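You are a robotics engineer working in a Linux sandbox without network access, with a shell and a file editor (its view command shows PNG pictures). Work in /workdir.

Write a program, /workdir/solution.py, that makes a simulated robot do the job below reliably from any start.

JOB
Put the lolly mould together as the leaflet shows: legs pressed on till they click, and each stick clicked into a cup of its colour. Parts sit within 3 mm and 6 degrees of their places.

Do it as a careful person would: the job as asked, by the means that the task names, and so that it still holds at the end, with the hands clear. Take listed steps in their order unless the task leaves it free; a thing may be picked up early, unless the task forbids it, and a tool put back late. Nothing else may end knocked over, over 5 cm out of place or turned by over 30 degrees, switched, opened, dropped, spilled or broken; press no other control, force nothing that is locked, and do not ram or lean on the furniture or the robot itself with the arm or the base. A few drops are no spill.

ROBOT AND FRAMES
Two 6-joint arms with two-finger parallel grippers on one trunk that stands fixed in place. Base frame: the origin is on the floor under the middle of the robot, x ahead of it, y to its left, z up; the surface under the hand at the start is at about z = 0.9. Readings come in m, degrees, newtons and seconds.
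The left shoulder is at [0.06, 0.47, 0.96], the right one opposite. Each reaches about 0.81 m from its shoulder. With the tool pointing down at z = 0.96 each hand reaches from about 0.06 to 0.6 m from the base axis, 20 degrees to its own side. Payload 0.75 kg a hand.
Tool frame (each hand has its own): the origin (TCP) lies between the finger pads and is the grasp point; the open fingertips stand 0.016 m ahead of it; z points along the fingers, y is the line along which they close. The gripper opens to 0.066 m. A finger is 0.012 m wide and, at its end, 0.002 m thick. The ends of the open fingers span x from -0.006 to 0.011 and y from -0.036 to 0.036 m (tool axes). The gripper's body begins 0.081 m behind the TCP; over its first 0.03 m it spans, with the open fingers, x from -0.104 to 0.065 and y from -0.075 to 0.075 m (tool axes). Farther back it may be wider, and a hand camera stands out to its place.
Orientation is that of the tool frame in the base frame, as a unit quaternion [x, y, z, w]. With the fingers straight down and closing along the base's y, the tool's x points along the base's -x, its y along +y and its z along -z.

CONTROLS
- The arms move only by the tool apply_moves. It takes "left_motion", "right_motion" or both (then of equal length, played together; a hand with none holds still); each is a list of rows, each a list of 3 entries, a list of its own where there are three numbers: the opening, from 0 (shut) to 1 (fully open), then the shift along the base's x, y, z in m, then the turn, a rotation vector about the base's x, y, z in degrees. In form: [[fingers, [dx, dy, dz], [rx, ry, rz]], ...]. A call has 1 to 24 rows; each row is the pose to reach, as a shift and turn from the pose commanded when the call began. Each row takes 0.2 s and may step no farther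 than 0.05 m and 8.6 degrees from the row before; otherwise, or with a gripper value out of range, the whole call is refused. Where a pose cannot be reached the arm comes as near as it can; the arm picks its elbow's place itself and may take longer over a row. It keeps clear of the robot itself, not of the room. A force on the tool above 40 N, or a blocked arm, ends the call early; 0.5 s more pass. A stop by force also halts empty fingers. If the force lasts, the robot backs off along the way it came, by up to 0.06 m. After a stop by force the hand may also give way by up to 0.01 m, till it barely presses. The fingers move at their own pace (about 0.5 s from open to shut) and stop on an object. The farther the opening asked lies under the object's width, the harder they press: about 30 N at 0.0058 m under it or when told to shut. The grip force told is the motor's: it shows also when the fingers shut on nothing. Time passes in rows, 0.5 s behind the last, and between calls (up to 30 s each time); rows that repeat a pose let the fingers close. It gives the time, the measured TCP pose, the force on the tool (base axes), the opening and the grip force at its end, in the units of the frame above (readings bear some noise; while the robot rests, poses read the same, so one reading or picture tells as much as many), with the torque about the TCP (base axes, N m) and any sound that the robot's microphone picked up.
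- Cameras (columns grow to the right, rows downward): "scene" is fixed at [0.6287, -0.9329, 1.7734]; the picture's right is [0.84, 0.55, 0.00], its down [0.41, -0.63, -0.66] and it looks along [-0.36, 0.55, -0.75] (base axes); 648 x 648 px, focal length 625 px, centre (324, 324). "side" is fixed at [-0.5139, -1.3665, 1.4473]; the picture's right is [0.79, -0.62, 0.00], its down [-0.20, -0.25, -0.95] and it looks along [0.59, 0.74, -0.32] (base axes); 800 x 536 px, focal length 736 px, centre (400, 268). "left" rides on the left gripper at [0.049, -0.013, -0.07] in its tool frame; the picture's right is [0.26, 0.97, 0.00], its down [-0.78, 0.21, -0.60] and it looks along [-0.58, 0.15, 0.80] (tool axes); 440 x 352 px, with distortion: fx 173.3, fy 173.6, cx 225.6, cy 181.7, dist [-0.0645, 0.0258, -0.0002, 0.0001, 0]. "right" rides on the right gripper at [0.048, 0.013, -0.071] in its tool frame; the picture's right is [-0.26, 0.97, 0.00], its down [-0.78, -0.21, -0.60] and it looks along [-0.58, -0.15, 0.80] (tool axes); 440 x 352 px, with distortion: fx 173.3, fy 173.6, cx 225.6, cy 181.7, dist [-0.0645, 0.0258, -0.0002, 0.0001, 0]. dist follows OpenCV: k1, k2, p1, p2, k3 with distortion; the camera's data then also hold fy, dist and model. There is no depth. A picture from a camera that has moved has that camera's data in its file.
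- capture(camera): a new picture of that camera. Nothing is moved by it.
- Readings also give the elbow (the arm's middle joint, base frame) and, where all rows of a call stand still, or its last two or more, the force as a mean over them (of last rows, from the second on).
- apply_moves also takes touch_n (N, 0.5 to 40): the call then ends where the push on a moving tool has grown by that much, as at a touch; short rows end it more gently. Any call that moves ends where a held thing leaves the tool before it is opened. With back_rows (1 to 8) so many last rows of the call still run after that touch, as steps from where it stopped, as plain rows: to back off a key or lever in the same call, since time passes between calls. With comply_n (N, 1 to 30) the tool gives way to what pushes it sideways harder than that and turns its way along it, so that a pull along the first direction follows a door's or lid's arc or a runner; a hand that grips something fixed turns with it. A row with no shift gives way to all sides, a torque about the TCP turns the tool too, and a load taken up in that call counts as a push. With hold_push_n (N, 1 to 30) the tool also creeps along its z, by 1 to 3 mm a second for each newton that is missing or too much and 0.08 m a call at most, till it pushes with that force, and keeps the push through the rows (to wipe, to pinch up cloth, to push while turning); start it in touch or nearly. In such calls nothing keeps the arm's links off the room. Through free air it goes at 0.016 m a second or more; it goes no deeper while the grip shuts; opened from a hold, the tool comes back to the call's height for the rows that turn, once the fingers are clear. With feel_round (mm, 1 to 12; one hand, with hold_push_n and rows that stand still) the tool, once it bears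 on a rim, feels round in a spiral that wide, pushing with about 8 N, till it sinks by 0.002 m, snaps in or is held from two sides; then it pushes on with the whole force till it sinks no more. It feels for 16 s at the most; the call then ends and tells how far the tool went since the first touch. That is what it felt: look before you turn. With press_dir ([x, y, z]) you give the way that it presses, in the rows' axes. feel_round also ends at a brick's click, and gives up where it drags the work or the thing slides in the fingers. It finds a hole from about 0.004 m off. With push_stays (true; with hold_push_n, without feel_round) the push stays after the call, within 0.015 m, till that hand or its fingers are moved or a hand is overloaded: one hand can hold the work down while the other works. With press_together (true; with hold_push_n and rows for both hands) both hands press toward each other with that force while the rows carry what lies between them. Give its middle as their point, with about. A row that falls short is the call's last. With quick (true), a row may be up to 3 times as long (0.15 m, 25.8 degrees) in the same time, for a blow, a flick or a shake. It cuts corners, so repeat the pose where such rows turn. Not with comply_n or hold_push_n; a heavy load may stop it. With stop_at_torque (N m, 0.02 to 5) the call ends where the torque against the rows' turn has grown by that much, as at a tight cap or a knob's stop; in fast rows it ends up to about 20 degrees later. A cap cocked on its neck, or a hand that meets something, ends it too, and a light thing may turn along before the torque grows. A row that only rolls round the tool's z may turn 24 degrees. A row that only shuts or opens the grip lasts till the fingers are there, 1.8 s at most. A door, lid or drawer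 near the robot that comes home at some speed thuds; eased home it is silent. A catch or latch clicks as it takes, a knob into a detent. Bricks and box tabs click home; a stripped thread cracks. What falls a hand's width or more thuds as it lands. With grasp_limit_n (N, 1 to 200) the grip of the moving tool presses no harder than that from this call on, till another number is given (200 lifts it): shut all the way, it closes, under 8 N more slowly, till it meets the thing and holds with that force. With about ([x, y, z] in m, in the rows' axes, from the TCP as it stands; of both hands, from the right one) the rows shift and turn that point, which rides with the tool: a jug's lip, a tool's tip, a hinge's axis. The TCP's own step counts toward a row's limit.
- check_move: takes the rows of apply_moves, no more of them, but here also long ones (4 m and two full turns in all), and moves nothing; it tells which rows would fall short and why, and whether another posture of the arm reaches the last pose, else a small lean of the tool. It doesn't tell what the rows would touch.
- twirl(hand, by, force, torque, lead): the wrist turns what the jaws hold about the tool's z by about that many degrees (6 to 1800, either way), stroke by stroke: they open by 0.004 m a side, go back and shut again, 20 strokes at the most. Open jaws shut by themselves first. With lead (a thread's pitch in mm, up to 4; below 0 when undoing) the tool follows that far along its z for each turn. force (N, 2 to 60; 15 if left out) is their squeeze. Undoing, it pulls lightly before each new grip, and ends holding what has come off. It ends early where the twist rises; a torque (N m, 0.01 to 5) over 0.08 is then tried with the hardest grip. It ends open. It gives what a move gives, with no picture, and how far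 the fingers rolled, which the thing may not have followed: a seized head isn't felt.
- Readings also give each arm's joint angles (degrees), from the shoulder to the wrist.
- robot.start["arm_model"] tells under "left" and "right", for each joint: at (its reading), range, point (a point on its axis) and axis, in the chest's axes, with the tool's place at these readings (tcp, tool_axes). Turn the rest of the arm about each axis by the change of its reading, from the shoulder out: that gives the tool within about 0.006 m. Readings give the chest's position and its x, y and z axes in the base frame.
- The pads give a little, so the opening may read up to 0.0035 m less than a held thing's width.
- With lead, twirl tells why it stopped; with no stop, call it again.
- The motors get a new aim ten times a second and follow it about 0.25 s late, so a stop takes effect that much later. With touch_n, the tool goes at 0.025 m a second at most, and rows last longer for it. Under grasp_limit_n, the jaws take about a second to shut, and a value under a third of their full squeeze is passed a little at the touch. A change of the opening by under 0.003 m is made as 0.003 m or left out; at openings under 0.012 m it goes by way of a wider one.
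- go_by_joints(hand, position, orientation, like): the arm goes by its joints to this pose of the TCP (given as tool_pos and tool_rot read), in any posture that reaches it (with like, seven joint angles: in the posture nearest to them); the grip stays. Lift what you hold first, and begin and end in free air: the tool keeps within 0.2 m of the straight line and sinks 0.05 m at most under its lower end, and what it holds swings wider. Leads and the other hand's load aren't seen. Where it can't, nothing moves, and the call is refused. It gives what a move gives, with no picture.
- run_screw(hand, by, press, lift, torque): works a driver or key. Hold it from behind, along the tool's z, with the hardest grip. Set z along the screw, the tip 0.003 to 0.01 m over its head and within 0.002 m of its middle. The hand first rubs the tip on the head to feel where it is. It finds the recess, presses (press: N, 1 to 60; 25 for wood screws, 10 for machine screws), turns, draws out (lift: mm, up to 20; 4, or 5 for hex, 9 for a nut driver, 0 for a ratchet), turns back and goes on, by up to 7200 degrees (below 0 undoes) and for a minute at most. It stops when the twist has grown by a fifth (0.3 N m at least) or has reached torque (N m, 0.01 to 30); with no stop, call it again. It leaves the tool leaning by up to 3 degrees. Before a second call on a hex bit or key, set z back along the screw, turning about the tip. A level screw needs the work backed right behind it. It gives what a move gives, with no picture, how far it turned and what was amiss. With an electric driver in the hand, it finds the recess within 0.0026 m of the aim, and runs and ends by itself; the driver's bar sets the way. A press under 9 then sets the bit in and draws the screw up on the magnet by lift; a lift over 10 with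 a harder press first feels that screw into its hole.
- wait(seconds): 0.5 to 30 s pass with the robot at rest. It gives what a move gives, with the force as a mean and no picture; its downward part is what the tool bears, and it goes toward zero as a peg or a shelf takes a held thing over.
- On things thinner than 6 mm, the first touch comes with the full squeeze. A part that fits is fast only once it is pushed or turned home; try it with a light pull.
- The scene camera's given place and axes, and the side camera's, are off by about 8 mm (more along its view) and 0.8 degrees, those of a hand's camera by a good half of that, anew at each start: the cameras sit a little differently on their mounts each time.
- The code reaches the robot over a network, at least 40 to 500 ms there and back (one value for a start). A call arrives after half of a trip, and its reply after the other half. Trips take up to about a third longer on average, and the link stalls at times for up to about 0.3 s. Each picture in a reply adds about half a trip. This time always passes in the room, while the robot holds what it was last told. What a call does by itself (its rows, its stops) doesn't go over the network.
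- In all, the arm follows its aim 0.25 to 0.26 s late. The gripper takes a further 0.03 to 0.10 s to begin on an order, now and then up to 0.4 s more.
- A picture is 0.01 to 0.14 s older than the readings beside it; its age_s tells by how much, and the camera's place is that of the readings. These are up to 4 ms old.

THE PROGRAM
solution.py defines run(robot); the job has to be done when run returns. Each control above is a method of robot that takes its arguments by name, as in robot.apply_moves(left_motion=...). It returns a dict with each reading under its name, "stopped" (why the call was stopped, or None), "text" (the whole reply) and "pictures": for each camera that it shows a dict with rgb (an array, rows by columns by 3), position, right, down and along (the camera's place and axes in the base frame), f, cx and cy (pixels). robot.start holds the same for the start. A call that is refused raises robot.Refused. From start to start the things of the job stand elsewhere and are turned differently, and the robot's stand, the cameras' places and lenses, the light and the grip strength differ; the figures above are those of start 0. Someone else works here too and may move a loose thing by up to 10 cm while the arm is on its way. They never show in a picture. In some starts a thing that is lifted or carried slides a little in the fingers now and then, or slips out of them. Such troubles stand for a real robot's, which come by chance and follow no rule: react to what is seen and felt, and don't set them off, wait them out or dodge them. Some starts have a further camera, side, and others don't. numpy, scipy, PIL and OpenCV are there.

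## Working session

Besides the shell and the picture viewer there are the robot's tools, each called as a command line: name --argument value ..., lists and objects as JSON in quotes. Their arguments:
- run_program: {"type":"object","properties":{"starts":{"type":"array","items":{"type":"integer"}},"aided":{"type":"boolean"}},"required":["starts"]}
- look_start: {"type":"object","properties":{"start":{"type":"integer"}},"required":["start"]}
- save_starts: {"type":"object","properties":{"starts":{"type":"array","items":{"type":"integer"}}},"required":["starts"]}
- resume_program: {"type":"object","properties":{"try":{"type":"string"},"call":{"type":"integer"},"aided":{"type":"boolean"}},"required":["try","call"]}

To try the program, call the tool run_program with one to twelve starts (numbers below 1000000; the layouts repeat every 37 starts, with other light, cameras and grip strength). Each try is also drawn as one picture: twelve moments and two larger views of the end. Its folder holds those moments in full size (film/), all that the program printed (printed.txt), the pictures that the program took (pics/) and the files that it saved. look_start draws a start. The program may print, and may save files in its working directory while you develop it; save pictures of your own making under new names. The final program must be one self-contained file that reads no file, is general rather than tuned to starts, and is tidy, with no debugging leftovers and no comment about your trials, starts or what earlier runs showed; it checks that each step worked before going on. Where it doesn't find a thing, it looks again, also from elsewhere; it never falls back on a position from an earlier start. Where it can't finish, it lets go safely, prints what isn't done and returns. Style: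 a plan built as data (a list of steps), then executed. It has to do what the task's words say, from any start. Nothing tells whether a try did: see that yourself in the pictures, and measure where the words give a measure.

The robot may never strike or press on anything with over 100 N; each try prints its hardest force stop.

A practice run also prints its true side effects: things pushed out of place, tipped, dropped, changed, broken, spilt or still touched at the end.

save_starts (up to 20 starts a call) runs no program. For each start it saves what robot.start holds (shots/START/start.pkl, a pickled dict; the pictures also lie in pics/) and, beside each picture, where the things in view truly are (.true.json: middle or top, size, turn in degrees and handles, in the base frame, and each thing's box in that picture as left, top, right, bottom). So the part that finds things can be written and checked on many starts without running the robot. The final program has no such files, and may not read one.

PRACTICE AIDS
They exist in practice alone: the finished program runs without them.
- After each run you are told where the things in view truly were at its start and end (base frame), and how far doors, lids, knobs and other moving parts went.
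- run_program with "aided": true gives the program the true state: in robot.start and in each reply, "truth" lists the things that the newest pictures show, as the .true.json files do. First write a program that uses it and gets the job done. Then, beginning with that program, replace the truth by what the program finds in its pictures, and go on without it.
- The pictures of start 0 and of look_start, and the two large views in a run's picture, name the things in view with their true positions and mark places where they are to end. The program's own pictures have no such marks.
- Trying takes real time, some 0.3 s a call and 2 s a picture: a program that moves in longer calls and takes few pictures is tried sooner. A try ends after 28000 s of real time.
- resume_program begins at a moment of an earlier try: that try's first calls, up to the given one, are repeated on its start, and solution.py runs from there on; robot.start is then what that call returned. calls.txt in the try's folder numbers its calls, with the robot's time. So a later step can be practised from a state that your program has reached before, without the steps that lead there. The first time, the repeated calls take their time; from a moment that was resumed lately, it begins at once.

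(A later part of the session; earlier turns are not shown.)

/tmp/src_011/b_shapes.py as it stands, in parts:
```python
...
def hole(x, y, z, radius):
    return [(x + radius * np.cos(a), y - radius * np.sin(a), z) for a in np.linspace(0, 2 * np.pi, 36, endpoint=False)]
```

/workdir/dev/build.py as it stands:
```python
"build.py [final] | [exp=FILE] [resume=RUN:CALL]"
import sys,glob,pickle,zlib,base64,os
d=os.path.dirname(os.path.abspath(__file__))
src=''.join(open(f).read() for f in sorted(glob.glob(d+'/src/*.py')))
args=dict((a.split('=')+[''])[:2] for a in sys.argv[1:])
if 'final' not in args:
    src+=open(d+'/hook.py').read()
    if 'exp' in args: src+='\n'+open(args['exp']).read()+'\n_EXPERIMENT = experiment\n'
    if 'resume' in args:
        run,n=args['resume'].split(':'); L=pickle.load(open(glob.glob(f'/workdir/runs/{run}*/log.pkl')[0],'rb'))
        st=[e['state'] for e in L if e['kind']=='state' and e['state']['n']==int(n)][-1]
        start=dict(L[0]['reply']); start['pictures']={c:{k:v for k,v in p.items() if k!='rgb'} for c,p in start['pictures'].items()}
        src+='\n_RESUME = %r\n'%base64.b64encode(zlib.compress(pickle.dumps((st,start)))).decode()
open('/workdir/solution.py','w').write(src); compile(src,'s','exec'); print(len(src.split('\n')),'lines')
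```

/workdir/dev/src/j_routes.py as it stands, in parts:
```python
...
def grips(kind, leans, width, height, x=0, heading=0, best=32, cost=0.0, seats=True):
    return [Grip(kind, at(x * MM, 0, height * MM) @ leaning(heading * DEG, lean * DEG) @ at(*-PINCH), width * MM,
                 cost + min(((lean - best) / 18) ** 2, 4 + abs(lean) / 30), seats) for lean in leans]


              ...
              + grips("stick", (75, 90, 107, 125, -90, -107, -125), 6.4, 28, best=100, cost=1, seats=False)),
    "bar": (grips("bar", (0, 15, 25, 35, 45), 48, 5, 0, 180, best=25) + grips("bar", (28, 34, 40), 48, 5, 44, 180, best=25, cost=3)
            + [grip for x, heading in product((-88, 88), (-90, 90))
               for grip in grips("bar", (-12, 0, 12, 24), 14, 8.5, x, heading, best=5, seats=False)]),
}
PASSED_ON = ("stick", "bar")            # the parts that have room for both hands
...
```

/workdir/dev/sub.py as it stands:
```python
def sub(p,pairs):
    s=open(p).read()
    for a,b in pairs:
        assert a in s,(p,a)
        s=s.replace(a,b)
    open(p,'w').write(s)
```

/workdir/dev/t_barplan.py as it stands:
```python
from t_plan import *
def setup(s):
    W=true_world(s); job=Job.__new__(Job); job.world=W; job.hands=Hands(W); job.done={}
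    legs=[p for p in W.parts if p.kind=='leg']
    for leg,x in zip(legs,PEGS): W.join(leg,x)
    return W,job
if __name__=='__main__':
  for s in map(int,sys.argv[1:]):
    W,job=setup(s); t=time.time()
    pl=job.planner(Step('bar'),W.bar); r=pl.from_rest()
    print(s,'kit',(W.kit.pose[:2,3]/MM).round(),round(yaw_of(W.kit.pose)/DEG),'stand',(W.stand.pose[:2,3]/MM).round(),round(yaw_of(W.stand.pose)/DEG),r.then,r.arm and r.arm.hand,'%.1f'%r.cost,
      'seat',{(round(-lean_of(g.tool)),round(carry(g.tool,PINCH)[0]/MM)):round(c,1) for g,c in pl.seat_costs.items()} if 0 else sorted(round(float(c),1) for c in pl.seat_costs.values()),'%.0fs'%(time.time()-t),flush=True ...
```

View /workdir/v/a.png

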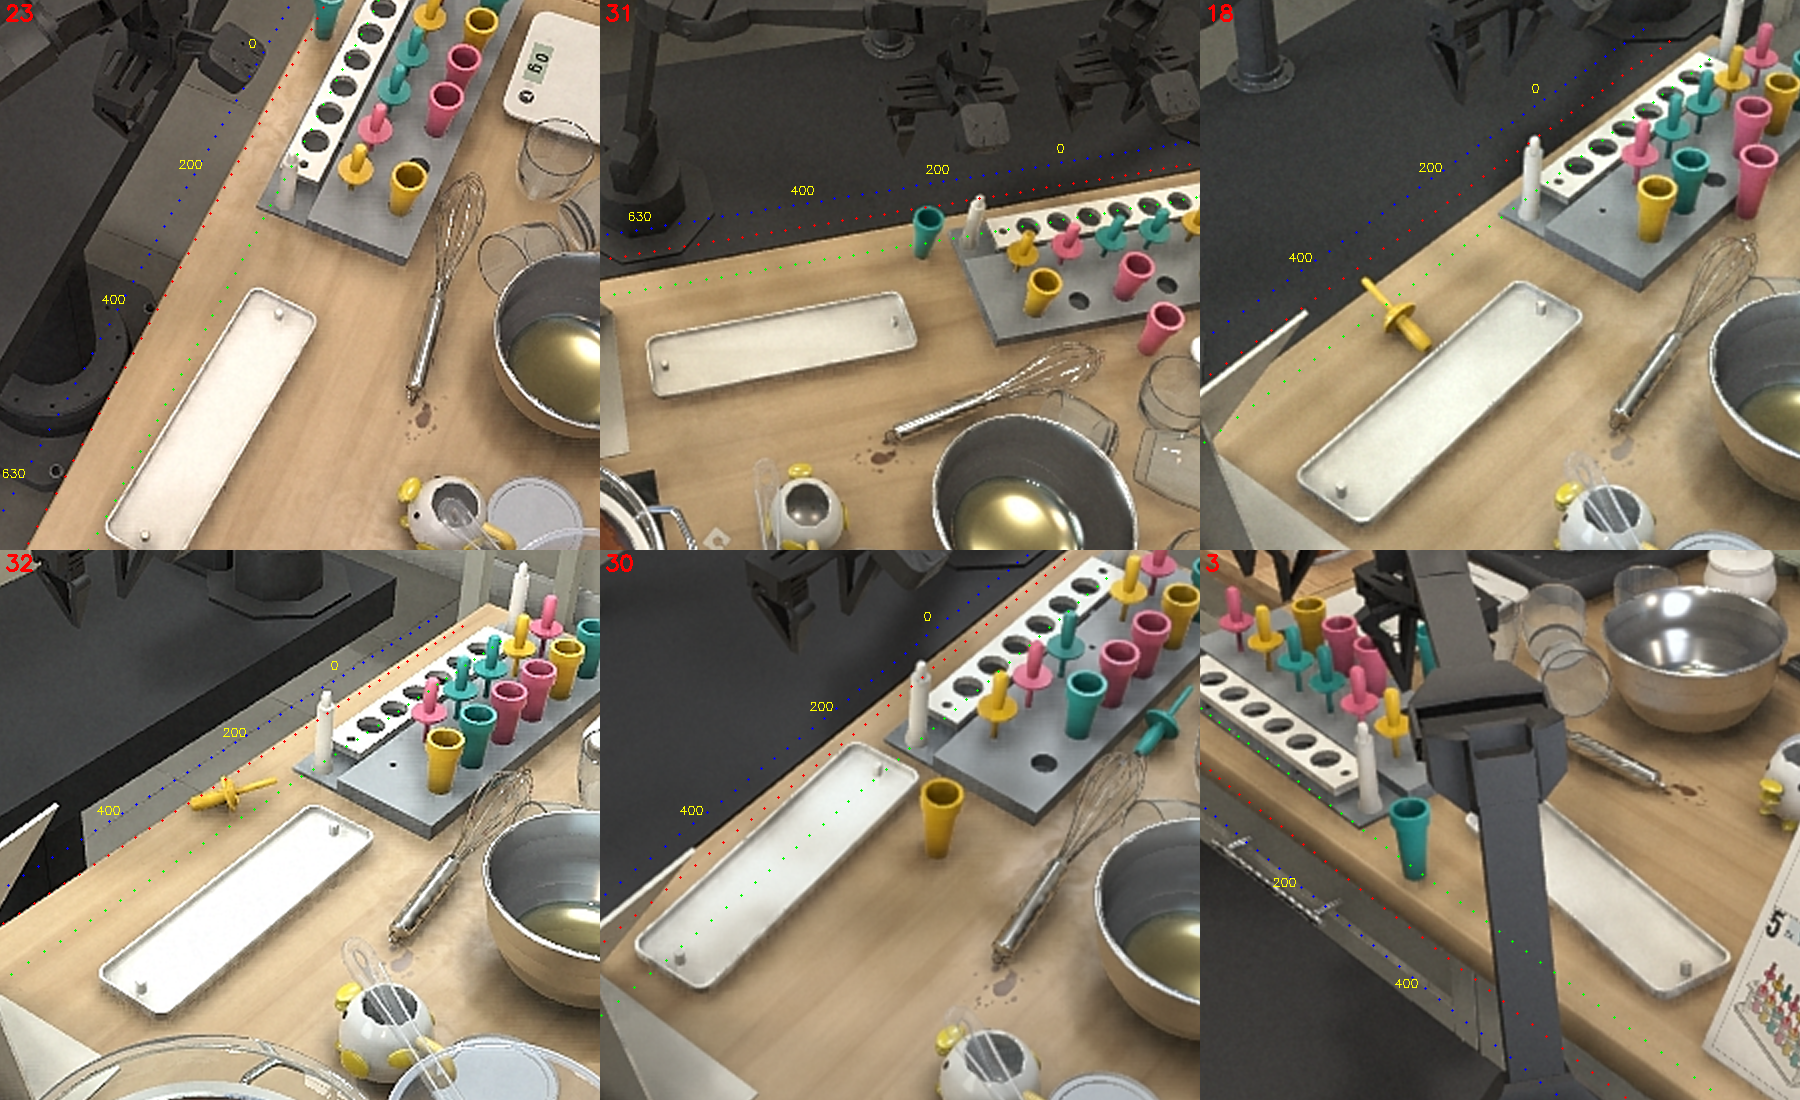

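```bash
cd /workdir/dev; python3 - <<'E'
from sub import sub
sub('src/j_routes.py',[('''    "bar": (grips("bar", (0, 15, 25, 35, 45), 48, 5, 0, 180, best=25) + grips("bar", (28, 34, 40), 48, 5, 44, 180, best=25, cost=3)
            + [grip for x, heading in product((-88, 88), (-90, 90))
               for grip in grips("bar", (-12, 0, 12, 24), 14, 8.5, x, heading, best=5, seats=False)]),
''','''    # Across its middle, or by an end with one finger in the last hole.
    "bar": (grips("bar", (0, 15, 25, 35, 45), 48, 5, 0, 180, best=25) + grips("bar", (28, 34, 40), 48, 5, 44, 180, best=25, cost=3)
            + [grip for x, heading in product((-143.3, 143.3), (-90, 90))
               for grip in grips("bar", (-12, 0, 12, 24), 35.4, 8.5, x, heading, best=5, seats=False)]),
''')])
E
sed -i 's/^      .seat.,{.*$/      r.then=="hand over" and (nm(r.grip),nm(pl.handover(r.grip)[2]),(pl.handover(r.grip)[1][:3,3]\/MM).round(),round(yaw_of(pl.handover(r.grip)[1])\/DEG)),flush=True)/' t_barplan.py
sed -i 's/^def setup/def nm(g): return (round(carry(g.tool,PINCH)[0]\/MM), round(np.degrees(np.arctan2(g.tool[1,0],g.tool[0,0]))) , round(np.degrees(np.arctan2(-g.tool[2,0],-g.tool[2,2]))))\ndef setup/' t_barplan.py
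(python3 t_barplan.py $(seq 0 18) > /tmp/b1.txt 2>&1 &); python3 t_barplan.py $(seq 19 36) > /tmp/b2.txt 2>&1; sleep 5; cat /tmp/b1.txt /tmp/b2.txt | sed 's/array//'
```

```text
0 kit [297. 175.] -88 stand [ 380. -247.] -87 hand over left 6.8 ((-143, -90, 0), (0, 0, 35), ([ 327.,   70., 1050.]), -120)
1 kit [393. 178.] -88 stand [ 470. -240.] -90 hand over left 7.3 ((-143, -90, 12), (0, 0, 35), ([ 423.,    0., 1050.]), -90)
2 kit [406. 170.] -90 stand [ 483. -225.] -90 hand over left 7.5 ((-143, -90, 12), (0, 0, 35), ([ 436.,    0., 1050.]), -90)
3 kit [293. 231.] -92 stand [ 351. -213.] -98 hand over left 6.6 ((-143, -90, 0), (0, 0, 35), ([ 323.,   70., 1050.]), -120)
4 kit [306. 170.] -90 stand [ 374. -230.] -89 hand over left 6.8 ((-143, -90, 0), (0, 0, 35), ([ 336.,   70., 1050.]), -120)
5 kit [356. 270.] -90 stand [ 416. -168.] -90 hand over left 6.7 ((-143, -90, 12), (0, 0, 35), ([ 386.,   70., 1050.]), -120)
6 kit [342.  71.] -87 stand [ 427. -324.] -94 hand over left 7.0 ((-143, -90, 0), (0, 0, 35), ([ 372.,   70., 1050.]), -105)
7 kit [280. 233.] -90 stand [ 363. -198.] -93 hand over left 6.6 ((-143, -90, 0), (0, 0, 35), ([ 310.,   70., 1050.]), -120)
8 kit [344. 233.] -90 stand [ 423. -196.] -86 hand over left 6.8 ((-143, -90, 0), (0, 0, 35), ([ 374.,   70., 1050.]), -105)
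9 kit [290. 227.] -91 stand [ 362. -175.] -89 hand over left 6.6 ((-143, -90, 0), (0, 0, 35), ([ 320.,   70., 1050.]), -120)
10 kit [291. 177.] -88 stand [ 377. -241.] -91 hand over left 6.8 ((-143, -90, 0), (0, 0, 35), ([ 321.,   70., 1050.]), -120)
11 kit [406. 120.] -90 stand [ 476. -287.] -90 hand over left 7.7 ((-143, -90, 12), (0, 0, 35), ([ 436.,    0., 1050.]), -90)
12 kit [406. 170.] -90 stand [ 442. -275.] -78 hand over left 7.7 ((-143, -90, 12), (0, 0, 35), ([ 436.,    0., 1050.]), -90)
13 kit [356. 170.] -90 stand [ 420. -240.] -90 hand over left 6.9 ((-143, -90, 12), (0, 0, 35), ([ 386.,   70., 1050.]), -120)
14 kit [391. 231.] -88 stand [ 465. -175.] -93 hand over left 7.1 ((-143, -90, 12), (0, 0, 35), ([ 421.,    0., 1050.]), -90)
15 kit [306. 220.] -90 stand [ 373. -180.] -90 hand over left 6.6 ((-143, -90, 0), (0, 0, 35), ([ 336.,   70., 1050.]), -120)
16 kit [356. 170.] -90 stand [ 420. -240.] -90 hand over left 6.9 ((-143, -90, 12), (0, 0, 35), ([ 386.,   70., 1050.]), -120)
17 kit [341. 232.] -92 stand [ 425. -178.] -93 hand over left 6.7 ((-143, -90, 0), (0, 0, 35), ([ 371.,   70., 1050.]), -105)
18 kit [281. 134.] -90 stand [ 386. -312.] -88 hand over left 10.8 ((-143, -90, 0), (0, 0, 25), ([ 311.,    0., 1050.]), -105)
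19 kit [286. 222.] -89 stand [ 337. -213.] -89 hand over left 6.7 ((-143, -90, 0), (0, 0, 35), ([ 316.,   70., 1050.]), -120)
20 kit [306. 120.] -90 stand [ 390. -297.] -91 hand over left 6.9 ((-143, -90, 0), (0, 0, 35), ([ 336.,   70., 1050.]), -120)
21 kit [333. 189.] -90 stand [ 431. -220.] -88 hand over left 6.8 ((-143, -90, 0), (0, 0, 35), ([ 363.,   70., 1050.]), -105)
22 kit [356. 120.] -90 stand [ 398. -279.] -84 hand over left 7.0 ((-143, -90, 12), (0, 0, 35), ([ 386.,   70., 1050.]), -120)
23 kit [406. 170.] -90 stand [ 444. -307.] -95 hand over left 7.6 ((-143, -90, 12), (0, 0, 35), ([ 436.,    0., 1050.]), -90)
24 kit [406. 120.] -90 stand [ 470. -290.] -90 hand over left 7.7 ((-143, -90, 12), (0, 0, 35), ([ 436.,    0., 1050.]), -90)
25 kit [284.  73.] -88 stand [ 370. -340.] -90 hand over left 7.0 ((-143, -90, 0), (0, 0, 35), ([ 314.,   70., 1050.]), -120)
26 kit [306. 170.] -90 stand [ 365. -222.] -93 hand over left 6.7 ((-143, -90, 0), (0, 0, 35), ([ 336.,   70., 1050.]), -120)
27 kit [306. 220.] -90 stand [ 381. -207.] -87 hand over left 6.7 ((-143, -90, 0), (0, 0, 35), ([ 336.,   70., 1050.]), -120)
28 kit [297. 181.] -88 stand [ 382. -240.] -93 hand over left 6.7 ((-143, -90, 0), (0, 0, 35), ([ 327.,   70., 1050.]), -120)
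29 kit [356. 120.] -90 stand [ 394. -332.] -106 hand over left 6.9 ((-143, -90, 12), (0, 0, 35), ([ 386.,   70., 1050.]), -120)
30 kit [298. 226.] -89 stand [ 305. -172.] -87 hand over left 6.6 ((-143, -90, 0), (0, 0, 35), ([ 328.,   70., 1050.]), -120)
31 kit [287. 140.] -91 stand [ 377. -332.] -90 hand over left 10.8 ((-143, -90, 0), (0, 0, 25), ([ 317.,    0., 1050.]), -105)
32 kit [456. 270.] -90 stand [ 536. -145.] -88 hand over left 11.2 ((-143, -90, 24), (0, 0, 35), ([486., -70., 970.]), -75)
33 kit [293. 128.] -93 stand [ 371. -291.] -89 hand over left 6.9 ((-143, -90, 0), (0, 0, 35), ([ 323.,   70., 1050.]), -120)
34 kit [356. 220.] -90 stand [ 419. -191.] -94 hand over left 6.7 ((-143, -90, 12), (0, 0, 35), ([ 386.,   70., 1050.]), -120)
35 kit [306. 120.] -90 stand [ 366. -286.] -92 hand over left 6.8 ((-143, -90, 0), (0, 0, 35), ([ 336.,   70., 1050.]), -120)
36 kit [301. 229.] -90 stand [ 279. -224.] -89 hand over left 6.6 ((-143, -90, 0), (0, 0, 35), ([ 331.,   70., 1050.]), -120)
```

```bash
cd /workdir/dev; python3 build.py
```

```text
2129 lines
```

run_program --starts '[68,55,49,67,63,46,48,57,64,71,97,69]'

```text
start 68: the program ran to its end; ended at 167 s after 75 calls; force stops 0; side effects: none; picture: runs/012_start68/film.png
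truly, at the start (base frame, m): mould stand middle [0.377, -0.332, 0.908], turned -90.0 degrees; holder bar middle [0.287, 0.14, 0.919], turned -91.0 degrees; lolly cup middle [0.48, 0.108, 0.939], turned 105.0 degrees; lolly cup middle [0.405, -0.013, 0.943], turned -91.0 degrees; lolly cup middle [0.411, 0.287, 0.943], turned -91.0 degrees; lolly cup middle [0.408, 0.107, 0.943], turned -91.0 degrees; lolly cup middle [0.41, 0.227, 0.943], turned -91.0 degrees; lolly cup middle [0.28, -0.116, 0.939], turned -165.0 degrees; stand leg middle [0.288, 0.331, 0.955], turned -91.0 degrees; stand leg middle [0.28, -0.051, 0.955], turned -91.0 degrees; lolly stick middle [0.346, 0.049, 0.951], turned -91.0 degrees; lolly stick middle [0.35, 0.228, 0.951], turned -91.0 degrees; lolly stick middle [0.348, 0.109, 0.951], turned -91.0 degrees; lolly stick middle [0.351, 0.288, 0.951], turned -91.0 degrees; lolly stick middle [0.345, -0.011, 0.951], turned -91.0 degrees; lolly stick middle [0.349, 0.169, 0.951], turned -91.0 degrees
truly, at the end (base frame, m): mould stand middle [0.374, -0.331, 0.908], turned -90.0 degrees; holder bar middle [0.285, 0.088, 0.92], turned -91.0 degrees; lolly cup middle [0.48, 0.108, 0.939], turned 105.0 degrees; lolly cup middle [0.405, -0.013, 0.943], turned -91.0 degrees; lolly cup middle [0.411, 0.287, 0.943], turned -91.0 degrees; lolly cup middle [0.408, 0.107, 0.943], turned -91.0 degrees; lolly cup middle [0.41, 0.227, 0.943], turned -91.0 degrees; lolly cup middle [0.28, -0.116, 0.939], turned -165.0 degrees; stand leg middle [0.375, -0.185, 0.953], turned 178.0 degrees; stand leg middle [0.372, -0.477, 0.953], turned -150.0 degrees; lolly stick middle [0.346, 0.048, 0.951], turned -91.0 degrees; lolly stick middle [0.35, 0.228,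 0.951], turned -91.0 degrees; lolly stick middle [0.348, 0.108, 0.951], turned -91.0 degrees; lolly stick middle [0.351, 0.288, 0.951], turned -91.0 degrees; lolly stick middle [0.345, -0.012, 0.951], turned -91.0 degrees; lolly stick middle [0.349, 0.168, 0.951], turned -91.0 degrees
bar at 0 mm: no free way for the left arm
bar at 0 mm: no free way for the left arm
bar at 0 mm: no free way for the left arm
bar at 0 mm: no free way for the left arm
bar at 0 mm: no free way for the left arm
bar at 0 mm: no free way for the left arm
bar at 0 mm: no free way for the left arm
bar at 0 mm: no free way for the left arm
Not done: bar at 0 mm, teal cup at 110 mm, yellow cup at 66 mm, pink cup at 22 mm, teal cup at -22 mm, yellow cup at -66 mm, pink cup at -110 mm, teal stick at 110 mm, yellow stick at 66 mm, pink stick at 22 mm, teal stick at -22 mm, yellow stick at -66 mm, pink stick at -110 mm
calls 75 robot s 166.7 real s 382

start 55: the program ran to its end; ended at 832 s after 375 calls; force stops 0; side effects: none; picture: runs/012_start55/film.png
truly, at the start (base frame, m): mould stand middle [0.386, -0.312, 0.908], turned -88.0 degrees; holder bar middle [0.281, 0.134, 0.919], turned -90.0 degrees; lolly cup middle [0.402, 0.165, 0.943], turned -90.0 degrees; lolly cup middle [0.403, -0.015, 0.943], turned -90.0 degrees; lolly cup middle [0.401, 0.285, 0.943], turned -90.0 degrees; lolly cup middle [0.449, 0.1, 0.939], turned -93.0 degrees; lolly cup middle [0.401, 0.225, 0.943], turned -90.0 degrees; lolly cup middle [0.403, 0.045, 0.943], turned -90.0 degrees; stand leg middle [0.276, 0.325, 0.955], turned -90.0 degrees; stand leg middle [0.28, -0.057, 0.955], turned -90.0 degrees; lolly stick middle [0.343, 0.044, 0.951], turned -90.0 degrees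; lolly stick middle [0.341, 0.224, 0.951], turned -90.0 degrees; lolly stick middle [0.342, 0.104, 0.951], turned -90.0 degrees; lolly stick middle [0.341, 0.284, 0.951], turned -90.0 degrees; lolly stick middle [0.286, -0.274, 0.92], turned 37.0 degrees; lolly stick middle [0.342, 0.164, 0.951], turned -90.0 degrees
truly, at the end (base frame, m): mould stand middle [0.386, -0.305, 0.908], turned -88.0 degrees; holder bar middle [0.385, -0.305, 0.991], turned -88.0 degrees; lolly cup middle [0.381, -0.194, 0.971], turned -117.0 degrees; lolly cup middle [0.386, -0.37, 0.971], turned -75.0 degrees; lolly cup middle [0.383, -0.282, 0.971], turned -109.0 degrees; lolly cup middle [0.386, -0.329, 0.971], turned 114.0 degrees; lolly cup middle [0.384, -0.238, 0.971], turned -105.0 degrees; lolly cup middle [0.388, -0.414, 0.971], turned -160.0 degrees; stand leg middle [0.382, -0.159, 0.953], turned -123.0 degrees; stand leg middle [0.391, -0.451, 0.953], turned 113.0 degrees; lolly stick middle [0.386, -0.329, 1.006], turned -135.0 degrees; lolly stick middle [0.384, -0.238, 1.006], turned 151.0 degrees; lolly stick middle [0.388, -0.414, 1.006], turned -147.0 degrees; lolly stick middle [0.381, -0.194, 1.006], turned -104.0 degrees; lolly stick middle [0.386, -0.37, 1.006], turned 33.0 degrees; lolly stick middle [0.383, -0.282, 1.006], turned -164.0 degrees
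The mould is put together.
calls 375 robot s 831.4 real s 1860

start 49: the program ran to its end; ended at 830 s after 386 calls; force stops 0; side effects: none; picture: runs/012_start49/film.png
truly, at the start (base frame, m): mould stand middle [0.442, -0.275, 0.908], turned -78.0 degrees; holder bar middle [0.406, 0.17, 0.919], turned -90.0 degrees; lolly cup middle [0.527, 0.2, 0.943], turned -90.0 degrees; lolly cup middle [0.527, 0.02, 0.943], turned -90.0 degrees; lolly cup middle [0.527, 0.32, 0.943], turned -90.0 degrees; lolly cup middle [0.527, 0.14, 0.943], turned -90.0 degrees; lolly cup middle [0.527, 0.26, 0.943], turned -90.0 degrees; lolly cup middle [0.527, 0.08, 0.943], turned -90.0 degrees; stand leg middle [0.403, 0.361, 0.955], turned -90.0 degrees; stand leg middle [0.403, -0.021, 0.955], turned -90.0 degrees; lolly stick middle [0.467, 0.08, 0.951], turned -90.0 degrees; lolly stick middle [0.467, 0.26, 0.951], turned -90.0 degrees; lolly stick middle [0.467, 0.14, 0.951], turned -90.0 degrees; lolly stick middle [0.467, 0.32, 0.951], turned -90.0 degrees; lolly stick middle [0.467, 0.02, 0.951], turned -90.0 degrees; lolly stick middle [0.467, 0.2, 0.951], turned -90.0 degrees
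truly, at the end (base frame, m): mould stand middle [0.446, -0.268, 0.908], turned -79.0 degrees; holder bar middle [0.445, -0.268, 0.991], turned -79.0 degrees; lolly cup middle [0.422, -0.158, 0.971], turned -100.0 degrees; lolly cup middle [0.457, -0.332, 0.971], turned 160.0 degrees; lolly cup middle [0.441, -0.245, 0.971], turned -107.0 degrees; lolly cup middle [0.449, -0.289, 0.971], turned -80.0 degrees; lolly cup middle [0.431, -0.203, 0.971], turned -94.0 degrees; lolly cup middle [0.466, -0.374, 0.971], turned -140.0 degrees; stand leg middle [0.417, -0.125, 0.953], turned 174.0 degrees; stand leg middle [0.474, -0.412, 0.953], turned 161.0 degrees; lolly stick middle [0.449, -0.289, 1.006], turned -154.0 degrees; lolly stick middle [0.431, -0.203, 1.006], turned 101.0 degrees; lolly stick middle [0.466, -0.374, 1.006], turned 132.0 degrees; lolly stick middle [0.422, -0.158, 1.006], turned -109.0 degrees; lolly stick middle [0.457, -0.332, 1.006], turned -124.0 degrees; lolly stick middle [0.441, -0.245, 1.006], turned 102.0 degrees
The mould is put together.
calls 386 robot s 830.4 real s 1835

start 67: the program ran to its end; ended at 749 s after 407 calls; force stops 0; side effects: none; picture: runs/012_start67/film.png
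truly, at the start (base frame, m): mould stand middle [0.305, -0.172, 0.908], turned 93.0 degrees; holder bar middle [0.298, 0.226, 0.919], turned -89.0 degrees; lolly cup middle [0.419, 0.257, 0.943], turned -89.0 degrees; lolly cup middle [0.403, -0.068, 0.939], turned -143.0 degrees; lolly cup middle [0.418, 0.377, 0.943], turned -89.0 degrees; lolly cup middle [0.42, 0.197, 0.943], turned -89.0 degrees; lolly cup middle [0.418, 0.317, 0.943], turned -89.0 degrees; lolly cup middle [0.42, 0.137, 0.943], turned -89.0 degrees; stand leg middle [0.293, 0.417, 0.955], turned -89.0 degrees; stand leg middle [0.298, 0.035, 0.955], turned -89.0 degrees; lolly stick middle [0.36, 0.137, 0.951], turned -89.0 degrees; lolly stick middle [0.358, 0.317, 0.951], turned -89.0 degrees; lolly stick middle [0.36, 0.197, 0.951], turned -89.0 degrees; lolly stick middle [0.358, 0.377, 0.951], turned -89.0 degrees; lolly stick middle [0.361, 0.077, 0.951], turned -89.0 degrees; lolly stick middle [0.479, 0.207, 0.921], turned -90.0 degrees
truly, at the end (base frame, m): mould stand middle [0.308, -0.169, 0.908], turned 93.0 degrees; holder bar middle [0.308, -0.17, 0.991], turned -88.0 degrees; lolly cup middle [0.303, -0.06, 0.971], turned -105.0 degrees; lolly cup middle [0.31, -0.236, 0.971], turned -126.0 degrees; lolly cup middle [0.306, -0.148, 0.971], turned -103.0 degrees; lolly cup middle [0.308, -0.191, 0.971], turned -104.0 degrees; lolly cup middle [0.304, -0.104, 0.971], turned -104.0 degrees; lolly cup middle [0.312, -0.28, 0.971], turned -134.0 degrees; stand leg middle [0.301, -0.024, 0.953], turned -117.0 degrees; stand leg middle [0.314, -0.315, 0.953], turned -101.0 degrees; lolly stick middle [0.308, -0.191, 1.006], turned -161.0 degrees; lolly stick middle [0.304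, -0.104, 1.006], turned 152.0 degrees; lolly stick middle [0.312, -0.28, 1.006], turned -86.0 degrees; lolly stick middle [0.303, -0.06, 1.006], turned -57.0 degrees; lolly stick middle [0.31, -0.236, 1.006], turned -88.0 degrees; lolly stick middle [0.306, -0.148, 1.006], turned 28.0 degrees
The mould is put together.
calls 407 robot s 749.3 real s 1743

start 63: the program ran to its end; ended at 835 s after 407 calls; force stops 0; side effects: none; picture: runs/012_start63/film.png
truly, at the start (base frame, m): mould stand middle [0.365, -0.222, 0.908], turned -93.0 degrees; holder bar middle [0.306, 0.17, 0.919], turned -90.0 degrees; lolly cup middle [0.427, 0.2, 0.943], turned -90.0 degrees; lolly cup middle [0.272, -0.228, 0.939], turned -29.0 degrees; lolly cup middle [0.427, 0.32, 0.943], turned -90.0 degrees; lolly cup middle [0.427, 0.14, 0.943], turned -90.0 degrees; lolly cup middle [0.427, 0.26, 0.943], turned -90.0 degrees; lolly cup middle [0.427, 0.08, 0.943], turned -90.0 degrees; stand leg middle [0.303, 0.361, 0.955], turned -90.0 degrees; stand leg middle [0.303, -0.021, 0.955], turned -90.0 degrees; lolly stick middle [0.479, -0.29, 0.92], turned -114.0 degrees; lolly stick middle [0.367, 0.26, 0.951], turned -90.0 degrees; lolly stick middle [0.367, 0.14, 0.951], turned -90.0 degrees; lolly stick middle [0.367, 0.32, 0.951], turned -90.0 degrees; lolly stick middle [0.367, 0.02, 0.951], turned -90.0 degrees; lolly stick middle [0.367, 0.2, 0.951], turned -90.0 degrees
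truly, at the end (base frame, m): mould stand middle [0.37, -0.212, 0.908], turned -92.0 degrees; holder bar middle [0.369, -0.211, 0.991], turned -92.0 degrees; lolly cup middle [0.374, -0.1, 0.971], turned -66.0 degrees; lolly cup middle [0.368, -0.276, 0.971], turned -19.0 degrees; lolly cup middle [0.37, -0.188, 0.971], turned -76.0 degrees; lolly cup middle [0.368, -0.233, 0.971], turned -53.0 degrees; lolly cup middle [0.371, -0.144, 0.971], turned -63.0 degrees; lolly cup middle [0.365, -0.321, 0.971], turned -139.0 degrees; stand leg middle [0.375, -0.066, 0.953], turned -108.0 degrees; stand leg middle [0.365, -0.358, 0.953], turned 134.0 degrees; lolly stick middle [0.368, -0.233, 1.006], turned 80.0 degrees; lolly stick middle [0.371, -0.144, 1.006], turned 148.0 degrees; lolly stick middle [0.365, -0.321, 1.006], turned -122.0 degrees; lolly stick middle [0.373, -0.1, 1.006], turned -63.0 degrees; lolly stick middle [0.368, -0.276, 1.006], turned -138.0 degrees; lolly stick middle [0.37, -0.188, 1.006], turned 178.0 degrees
pink stick at 22 mm: the pink stick is not where it was
The mould is put together.
calls 407 robot s 835.2 real s 2002

start 46: the program ran to its end; ended at 763 s after 384 calls; force stops 0; side effects: none; picture: runs/012_start46/film.png
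truly, at the start (base frame, m): mould stand middle [0.362, -0.175, 0.908], turned -89.0 degrees; holder bar middle [0.29, 0.227, 0.919], turned -91.0 degrees; lolly cup middle [0.483, 0.201, 0.939], turned -26.0 degrees; lolly cup middle [0.263, -0.027, 0.939], turned 172.0 degrees; lolly cup middle [0.414, 0.374, 0.943], turned -91.0 degrees; lolly cup middle [0.41, 0.194, 0.943], turned -91.0 degrees; lolly cup middle [0.413, 0.314, 0.943], turned -91.0 degrees; lolly cup middle [0.256, -0.146, 0.939], turned 117.0 degrees; stand leg middle [0.29, 0.418, 0.955], turned -91.0 degrees; stand leg middle [0.283, 0.036, 0.955], turned -91.0 degrees; lolly stick middle [0.349, 0.136, 0.951], turned -91.0 degrees; lolly stick middle [0.353, 0.316, 0.951], turned -91.0 degrees; lolly stick middle [0.35, 0.196, 0.951], turned -91.0 degrees; lolly stick middle [0.354, 0.376, 0.951], turned -91.0 degrees; lolly stick middle [0.348, 0.076, 0.951], turned -91.0 degrees; lolly stick middle [0.351, 0.256, 0.951], turned -91.0 degrees
truly, at the end (base frame, m): mould stand middle [0.361, -0.167, 0.908], turned -88.0 degrees; holder bar middle [0.361, -0.167, 0.991], turned -88.0 degrees; lolly cup middle [0.357, -0.059, 0.971], turned -66.0 degrees; lolly cup middle [0.362, -0.233, 0.971], turned 171.0 degrees; lolly cup middle [0.36, -0.145, 0.971], turned -150.0 degrees; lolly cup middle [0.361, -0.189, 0.971], turned -133.0 degrees; lolly cup middle [0.358, -0.102, 0.971], turned -118.0 degrees; lolly cup middle [0.364, -0.277, 0.971], turned 93.0 degrees; stand leg middle [0.358, -0.021, 0.953], turned -103.0 degrees; stand leg middle [0.365, -0.313, 0.953], turned 122.0 degrees; lolly stick middle [0.361, -0.189, 1.006], turned -163.0 degrees; lolly stick middle [0.358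, -0.102, 1.006], turned 151.0 degrees; lolly stick middle [0.364, -0.277, 1.006], turned 121.0 degrees; lolly stick middle [0.357, -0.059, 1.006], turned -58.0 degrees; lolly stick middle [0.362, -0.233, 1.006], turned -133.0 degrees; lolly stick middle [0.36, -0.145, 1.006], turned 152.0 degrees
yellow cup at -66 mm: the yellow cup is not seen in the fingers
The mould is put together.
calls 384 robot s 762.6 real s 1737

start 48: the program ran to its end; ended at 790 s after 379 calls; force stops 0; side effects: none; picture: runs/012_start48/film.png
truly, at the start (base frame, m): mould stand middle [0.476, -0.287, 0.908], turned -90.0 degrees; holder bar middle [0.406, 0.12, 0.919], turned -90.0 degrees; lolly cup middle [0.527, 0.15, 0.943], turned -90.0 degrees; lolly cup middle [0.378, -0.295, 0.939], turned 33.0 degrees; lolly cup middle [0.527, 0.27, 0.943], turned -90.0 degrees; lolly cup middle [0.527, 0.09, 0.943], turned -90.0 degrees; lolly cup middle [0.527, 0.21, 0.943], turned -90.0 degrees; lolly cup middle [0.527, 0.03, 0.943], turned -90.0 degrees; stand leg middle [0.403, 0.311, 0.955], turned -90.0 degrees; stand leg middle [0.403, -0.071, 0.955], turned -90.0 degrees; lolly stick middle [0.467, 0.03, 0.951], turned -90.0 degrees; lolly stick middle [0.467, 0.21, 0.951], turned -90.0 degrees; lolly stick middle [0.467, 0.09, 0.951], turned -90.0 degrees; lolly stick middle [0.467, 0.27, 0.951], turned -90.0 degrees; lolly stick middle [0.359, -0.154, 0.921], turned 136.0 degrees; lolly stick middle [0.467, 0.15, 0.951], turned -90.0 degrees
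truly, at the end (base frame, m): mould stand middle [0.487, -0.275, 0.908], turned -90.0 degrees; holder bar middle [0.486, -0.275, 0.991], turned -90.0 degrees; lolly cup middle [0.486, -0.164, 0.971], turned -108.0 degrees; lolly cup middle [0.487, -0.34, 0.971], turned 62.0 degrees; lolly cup middle [0.488, -0.253, 0.971], turned -117.0 degrees; lolly cup middle [0.485, -0.297, 0.971], turned -60.0 degrees; lolly cup middle [0.486, -0.208, 0.971], turned -109.0 degrees; lolly cup middle [0.486, -0.386, 0.971], turned -166.0 degrees; stand leg middle [0.487, -0.129, 0.953], turned -151.0 degrees; stand leg middle [0.486, -0.421, 0.953], turned 150.0 degrees; lolly stick middle [0.485, -0.297, 1.006], turned -135.0 degrees; lolly stick middle [0.486, -0.208, 1.006], turned 89.0 degrees; lolly stick middle [0.486, -0.386, 1.006], turned -105.0 degrees; lolly stick middle [0.486, -0.164, 1.006], turned -120.0 degrees; lolly stick middle [0.487, -0.34, 1.006], turned 69.0 degrees; lolly stick middle [0.488, -0.253, 1.006], turned 89.0 degrees
The mould is put together.
calls 379 robot s 790.2 real s 1716

start 57: the program ran to its end; ended at 762 s after 372 calls; force stops 0; side effects: none; picture: runs/012_start57/film.png
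truly, at the start (base frame, m): mould stand middle [0.39, -0.297, 0.908], turned -91.0 degrees; holder bar middle [0.306, 0.12, 0.919], turned -90.0 degrees; lolly cup middle [0.427, 0.15, 0.943], turned -90.0 degrees; lolly cup middle [0.427, -0.03, 0.943], turned -90.0 degrees; lolly cup middle [0.427, 0.27, 0.943], turned -90.0 degrees; lolly cup middle [0.427, 0.09, 0.943], turned -90.0 degrees; lolly cup middle [0.427, 0.21, 0.943], turned -90.0 degrees; lolly cup middle [0.277, -0.242, 0.939], turned 50.0 degrees; stand leg middle [0.303, 0.311, 0.955], turned -90.0 degrees; stand leg middle [0.303, -0.071, 0.955], turned -90.0 degrees; lolly stick middle [0.367, 0.03, 0.951], turned -90.0 degrees; lolly stick middle [0.367, 0.21, 0.951], turned -90.0 degrees; lolly stick middle [0.367, 0.09, 0.951], turned -90.0 degrees; lolly stick middle [0.367, 0.27, 0.951], turned -90.0 degrees; lolly stick middle [0.273, -0.173, 0.921], turned -180.0 degrees; lolly stick middle [0.367, 0.15, 0.951], turned -90.0 degrees
truly, at the end (base frame, m): mould stand middle [0.39, -0.289, 0.908], turned -91.0 degrees; holder bar middle [0.39, -0.289, 0.991], turned -91.0 degrees; lolly cup middle [0.392, -0.178, 0.971], turned -107.0 degrees; lolly cup middle [0.388, -0.355, 0.971], turned -75.0 degrees; lolly cup middle [0.389, -0.265, 0.971], turned -113.0 degrees; lolly cup middle [0.39, -0.309, 0.971], turned -62.0 degrees; lolly cup middle [0.391, -0.224, 0.971], turned -109.0 degrees; lolly cup middle [0.388, -0.399, 0.971], turned 17.0 degrees; stand leg middle [0.393, -0.143, 0.953], turned -91.0 degrees; stand leg middle [0.388, -0.435, 0.953], turned 134.0 degrees; lolly stick middle [0.39, -0.309, 1.006], turned -136.0 degrees; lolly stick middle [0.391, -0.224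, 1.006], turned 149.0 degrees; lolly stick middle [0.388, -0.399, 1.006], turned -137.0 degrees; lolly stick middle [0.392, -0.178, 1.006], turned -60.0 degrees; lolly stick middle [0.388, -0.355, 1.006], turned 75.0 degrees; lolly stick middle [0.389, -0.265, 1.006], turned -166.0 degrees
yellow stick at 66 mm: the yellow stick is not where it was
The mould is put together.
calls 372 robot s 761.6 real s 1731

start 64: the program ran to its end; ended at 1080 s after 541 calls; force stops 1, the hardest at 42 N; side effects: none; picture: runs/012_start64/film.png
truly, at the start (base frame, m): mould stand middle [0.38, -0.207, 0.908], turned -87.0 degrees; holder bar middle [0.306, 0.22, 0.919], turned -90.0 degrees; lolly cup middle [0.482, 0.186, 0.939], turned -5.0 degrees; lolly cup middle [0.427, 0.07, 0.943], turned -90.0 degrees; lolly cup middle [0.427, 0.37, 0.943], turned -90.0 degrees; lolly cup middle [0.427, 0.19, 0.943], turned -90.0 degrees; lolly cup middle [0.427, 0.31, 0.943], turned -90.0 degrees; lolly cup middle [0.427, 0.13, 0.943], turned -90.0 degrees; stand leg middle [0.303, 0.411, 0.955], turned -90.0 degrees; stand leg middle [0.303, 0.029, 0.955], turned -90.0 degrees; lolly stick middle [0.367, 0.13, 0.951], turned -90.0 degrees; lolly stick middle [0.367, 0.31, 0.951], turned -90.0 degrees; lolly stick middle [0.367, 0.19, 0.951], turned -90.0 degrees; lolly stick middle [0.367, 0.37, 0.951], turned -90.0 degrees; lolly stick middle [0.26, -0.189, 0.92], turned -101.0 degrees; lolly stick middle [0.367, 0.25, 0.951], turned -90.0 degrees
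truly, at the end (base frame, m): mould stand middle [0.39, -0.202, 0.908], turned -87.0 degrees; holder bar middle [0.39, -0.202, 0.991], turned -87.0 degrees; lolly cup middle [0.39, -0.222, 0.971], turned -19.0 degrees; lolly cup middle [0.393, -0.268, 0.971], turned -180.0 degrees; lolly cup middle [0.388, -0.179, 0.971], turned -106.0 degrees; lolly cup middle [0.383, -0.093, 0.971], turned -86.0 degrees; lolly cup middle [0.387, -0.135, 0.971], turned -74.0 degrees; lolly cup middle [0.396, -0.311, 0.971], turned -136.0 degrees; stand leg middle [0.382, -0.056, 0.953], turned -102.0 degrees; stand leg middle [0.398, -0.348, 0.953], turned 122.0 degrees; lolly stick middle [0.39, -0.222, 1.006], turned -163.0 degrees; lolly stick middle [0.387, -0.135, 1.007], turned 56.0 degrees; lolly stick middle [0.396, -0.311, 1.006], turned 159.0 degrees; lolly stick middle [0.383, -0.093, 1.006], turned -73.0 degrees; lolly stick middle [0.393, -0.268, 1.006], turned 95.0 degrees; lolly stick middle [0.388, -0.179, 1.006], turned 95.0 degrees
yellow stick at -66 mm: the yellow stick has slid in the fingers
yellow stick at -66 mm: the yellow stick does not go in
yellow stick at -66 mm: no stick could be taken
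yellow stick at -66 mm: no stick could be taken
yellow stick at -66 mm: no stick could be taken
yellow stick at -66 mm: no stick could be taken
yellow stick at -66 mm: no stick could be taken
yellow stick at -66 mm: no stick could be taken
Not done: yellow stick at -66 mm
calls 541 robot s 1079.8 real s 2640

start 71: the program ran to its end; ended at 919 s after 377 calls; force stops 0; side effects: none; picture: runs/012_start71/film.png
truly, at the start (base frame, m): mould stand middle [0.419, -0.191, 0.908], turned -94.0 degrees; holder bar middle [0.356, 0.22, 0.919], turned -90.0 degrees; lolly cup middle [0.477, 0.25, 0.943], turned -90.0 degrees; lolly cup middle [0.477, 0.07, 0.943], turned -90.0 degrees; lolly cup middle [0.477, 0.37, 0.943], turned -90.0 degrees; lolly cup middle [0.31, -0.134, 0.939], turned -164.0 degrees; lolly cup middle [0.477, 0.31, 0.943], turned -90.0 degrees; lolly cup middle [0.528, 0.19, 0.939], turned -49.0 degrees; stand leg middle [0.353, 0.411, 0.955], turned -90.0 degrees; stand leg middle [0.353, 0.029, 0.955], turned -90.0 degrees; lolly stick middle [0.417, 0.13, 0.951], turned -90.0 degrees; lolly stick middle [0.417, 0.31, 0.951], turned -90.0 degrees; lolly stick middle [0.417, 0.19, 0.951], turned -90.0 degrees; lolly stick middle [0.417, 0.37, 0.951], turned -90.0 degrees; lolly stick middle [0.417, 0.07, 0.951], turned -90.0 degrees; lolly stick middle [0.417, 0.25, 0.951], turned -90.0 degrees
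truly, at the end (base frame, m): mould stand middle [0.421, -0.189, 0.908], turned -95.0 degrees; holder bar middle [0.42, -0.189, 0.991], turned -95.0 degrees; lolly cup middle [0.428, -0.08, 0.971], turned -124.0 degrees; lolly cup middle [0.414, -0.254, 0.971], turned -128.0 degrees; lolly cup middle [0.422, -0.167, 0.971], turned -131.0 degrees; lolly cup middle [0.419, -0.209, 0.971], turned -162.0 degrees; lolly cup middle [0.426, -0.123, 0.971], turned -139.0 degrees; lolly cup middle [0.411, -0.299, 0.971], turned -102.0 degrees; stand leg middle [0.433, -0.043, 0.953], turned -110.0 degrees; stand leg middle [0.409, -0.334, 0.953], turned 130.0 degrees; lolly stick middle [0.419, -0.209, 1.006], turned 161.0 degrees; lolly stick middle [0.426, -0.123, 1.006], turned 146.0 degrees; lolly stick middle [0.411, -0.299, 1.006], turned 116.0 degrees; lolly stick middle [0.428, -0.08, 1.006], turned -65.0 degrees; lolly stick middle [0.414, -0.254, 1.006], turned -140.0 degrees; lolly stick middle [0.422, -0.167, 1.006], turned 85.0 degrees
The mould is put together.
calls 377 robot s 918.6 real s 1940

start 97: the program ran to its end; ended at 759 s after 368 calls; force stops 0; side effects: none; picture: runs/012_start97/film.png
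truly, at the start (base frame, m): mould stand middle [0.444, -0.307, 0.908], turned -95.0 degrees; holder bar middle [0.406, 0.17, 0.919], turned -90.0 degrees; lolly cup middle [0.527, 0.2, 0.943], turned -90.0 degrees; lolly cup middle [0.527, 0.02, 0.943], turned -90.0 degrees; lolly cup middle [0.527, 0.32, 0.943], turned -90.0 degrees; lolly cup middle [0.527, 0.14, 0.943], turned -90.0 degrees; lolly cup middle [0.527, 0.26, 0.943], turned -90.0 degrees; lolly cup middle [0.349, 0.229, 0.939], turned 0.0 degrees; stand leg middle [0.403, 0.361, 0.955], turned -90.0 degrees; stand leg middle [0.403, -0.021, 0.955], turned -90.0 degrees; lolly stick middle [0.467, 0.08, 0.951], turned -90.0 degrees; lolly stick middle [0.467, 0.26, 0.951], turned -90.0 degrees; lolly stick middle [0.467, 0.14, 0.951], turned -90.0 degrees; lolly stick middle [0.467, 0.32, 0.951], turned -90.0 degrees; lolly stick middle [0.467, 0.02, 0.951], turned -90.0 degrees; lolly stick middle [0.467, 0.2, 0.951], turned -90.0 degrees
truly, at the end (base frame, m): mould stand middle [0.447, -0.303, 0.908], turned -95.0 degrees; holder bar middle [0.447, -0.303, 0.991], turned -95.0 degrees; lolly cup middle [0.455, -0.193, 0.971], turned -111.0 degrees; lolly cup middle [0.44, -0.367, 0.971], turned 144.0 degrees; lolly cup middle [0.448, -0.28, 0.971], turned -125.0 degrees; lolly cup middle [0.444, -0.324, 0.971], turned -96.0 degrees; lolly cup middle [0.451, -0.236, 0.971], turned -115.0 degrees; lolly cup middle [0.437, -0.412, 0.971], turned -54.0 degrees; stand leg middle [0.46, -0.158, 0.953], turned -95.0 degrees; stand leg middle [0.434, -0.449, 0.953], turned 145.0 degrees; lolly stick middle [0.444, -0.324, 1.006], turned -171.0 degrees; lolly stick middle [0.451, -0.236, 1.006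], turned 85.0 degrees; lolly stick middle [0.437, -0.412, 1.006], turned 129.0 degrees; lolly stick middle [0.455, -0.193, 1.006], turned -66.0 degrees; lolly stick middle [0.44, -0.367, 1.006], turned -140.0 degrees; lolly stick middle [0.448, -0.28, 1.006], turned 84.0 degrees
The mould is put together.
calls 368 robot s 758.6 real s 1707

start 69: the program ran to its end; ended at 853 s after 373 calls; force stops 0; side effects: none; picture: runs/012_start69/film.png
truly, at the start (base frame, m): mould stand middle [0.536, -0.145, 0.908], turned -88.0 degrees; holder bar middle [0.456, 0.27, 0.919], turned -90.0 degrees; lolly cup middle [0.577, 0.3, 0.943], turned -90.0 degrees; lolly cup middle [0.577, 0.12, 0.943], turned -90.0 degrees; lolly cup middle [0.577, 0.42, 0.943], turned -90.0 degrees; lolly cup middle [0.577, 0.24, 0.943], turned -90.0 degrees; lolly cup middle [0.577, 0.36, 0.943], turned -90.0 degrees; lolly cup middle [0.577, 0.18, 0.943], turned -90.0 degrees; stand leg middle [0.453, 0.461, 0.955], turned -90.0 degrees; stand leg middle [0.453, 0.079, 0.955], turned -90.0 degrees; lolly stick middle [0.517, 0.18, 0.951], turned -90.0 degrees; lolly stick middle [0.517, 0.36, 0.951], turned -90.0 degrees; lolly stick middle [0.517, 0.24, 0.951], turned -90.0 degrees; lolly stick middle [0.517, 0.42, 0.951], turned -90.0 degrees; lolly stick middle [0.422, -0.031, 0.92], turned -176.0 degrees; lolly stick middle [0.517, 0.3, 0.951], turned -90.0 degrees
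truly, at the end (base frame, m): mould stand middle [0.54, -0.136, 0.908], turned -88.0 degrees; holder bar middle [0.539, -0.136, 0.991], turned -88.0 degrees; lolly cup middle [0.577, 0.301, 0.943], turned -90.0 degrees; lolly cup middle [0.541, -0.202, 0.971], turned -151.0 degrees; lolly cup middle [0.538, -0.114, 0.971], turned -117.0 degrees; lolly cup middle [0.54, -0.158, 0.971], turned -136.0 degrees; lolly cup middle [0.536, -0.071, 0.971], turned -102.0 degrees; lolly cup middle [0.544, -0.246, 0.971], turned 179.0 degrees; stand leg middle [0.534, 0.01, 0.953], turned -133.0 degrees; stand leg middle [0.546, -0.282, 0.953], turned 137.0 degrees; lolly stick middle [0.54, -0.158, 1.006], turned 107.0 degrees; lolly stick middle [0.536, -0.071, 1.006], turned 47.0 degrees; lolly stick middle [0.544, -0.246, 1.006], turned 122.0 degrees; lolly stick middle [0.517, 0.421, 0.951], turned -90.0 degrees; lolly stick middle [0.541, -0.202, 1.006], turned 76.0 degrees; lolly stick middle [0.538, -0.114, 1.006], turned 32.0 degrees
pink cup at -110 mm: no cup could be taken
pink cup at -110 mm: no cup could be taken
pink cup at -110 mm: no cup could be taken
pink cup at -110 mm: no cup could be taken
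pink cup at -110 mm: no cup could be taken
pink cup at -110 mm: no cup could be taken
pink cup at -110 mm: no cup could be taken
pink cup at -110 mm: no cup could be taken
Not done: pink cup at -110 mm, pink stick at -110 mm
calls 373 robot s 853.1 real s 1777
```

```bash
cd /workdir/dev; grep -n "FETCH bar" /workdir/runs/012_start68/trace.txt | head -2; awk '/FETCH bar/{f=1} f' /workdir/runs/012_start68/trace.txt | cut -c1-220 | head -50
```

```text
77:  55   110 FETCH bar at 0 mm real 251
86:  61   122 FETCH bar at 0 mm real 279
  55   110 FETCH bar at 0 mm real 251
  55   110  take left bar lean -0 w 35 [289.5 135.9 914.1]
  57   113    watch l bar 0.99/187/0.8 kit 0.98/98/2.7 err [-0.4 -2.1  0.2] [-5.6 -6.7  0.1] 
  58   115    glide l miss [ 0.3 -0.2  0.5] [ 0.2 -0.   0. ] F [2.2 0.3 3.2]
  59   116    grip l gap 33.5 F [0.6 0.1 5.3]
  60   118    glide l miss [-1.3  0.9 -1.7] [ 0.2  0.4 -0.1] F [ 0.2 -2.1 -5. ]
  60   118  hand over
  60   118 !! FAILED no free way for the left arm
  61   122    grip l gap 33.5 F [ 0.6  0.2 -5.3]
  61   122 FETCH bar at 0 mm real 279
  61   122  hand over
  61   122 !! FAILED no free way for the left arm
  62   126    grip l gap 33.5 F [ 1.  -0.3 -3.8]
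  62   126 FETCH bar at 0 mm real 289
  62   126  hand over
  62   126 !! FAILED no free way for the left arm
  63   131    grip l gap 33.5 F [ 1.1 -1.4 -3.1]
  63   131 FETCH bar at 0 mm real 303
  63   131  hand over
  63   131 !! FAILED no free way for the left arm
  64   135    grip l gap 33.5 F [ 1.5 -0.7 -2.2]
  64   135 FETCH bar at 0 mm real 313
  64   135  hand over
  64   135 !! FAILED no free way for the left arm
  65   139    grip l gap 33.5 F [ 1.8 -1.  -2.1]
  65   139 FETCH bar at 0 mm real 323
  65   139  hand over
  65   139 !! FAILED no free way for the left arm
  66   143    grip l gap 33.5 F [ 0.9 -0.2 -2. ]
  66   143 FETCH bar at 0 mm real 332
  66   143  hand over
  66   143 !! FAILED no free way for the left arm
  67   148    grip l gap 33.5 F [ 1.9 -0.1 -1.6]
  67   148 FETCH bar at 0 mm real 342
  67   148  hand over
  67   148 !! FAILED no free way for the left arm
  68   152    grip l gap 33.5 F [ 0.5 -0.7 -1.9]
  68   152  set down [288.   86.  913.8]
  70   155    watch l kit 0.98/53/0.3 bar 0.99/117/0.6 err [-0.2 -2.1  0.1] [-4.9 -7.6  0.5]  held [-0.  -0.4 -0. ] [ 0.1 -0.4  0.3]
  70   155    off 0.9 up 30.4 tilt 0.4 [ 0.6 -0.5 30.2]
  71   158    glide l miss [-0.  -1.4  1.5] [-0.3 -0.  -0. ] F [-0.8 -0.9  6.2]
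  72   160    grip l gap 49.6 F [-0.2  0.2  1.2]
  73   161    glide l miss [ 0.3  1.3 -1. ] [0.2 0.1 0. ] F [-0.1  0.6 -5.4]
  75   167 END real 382
```

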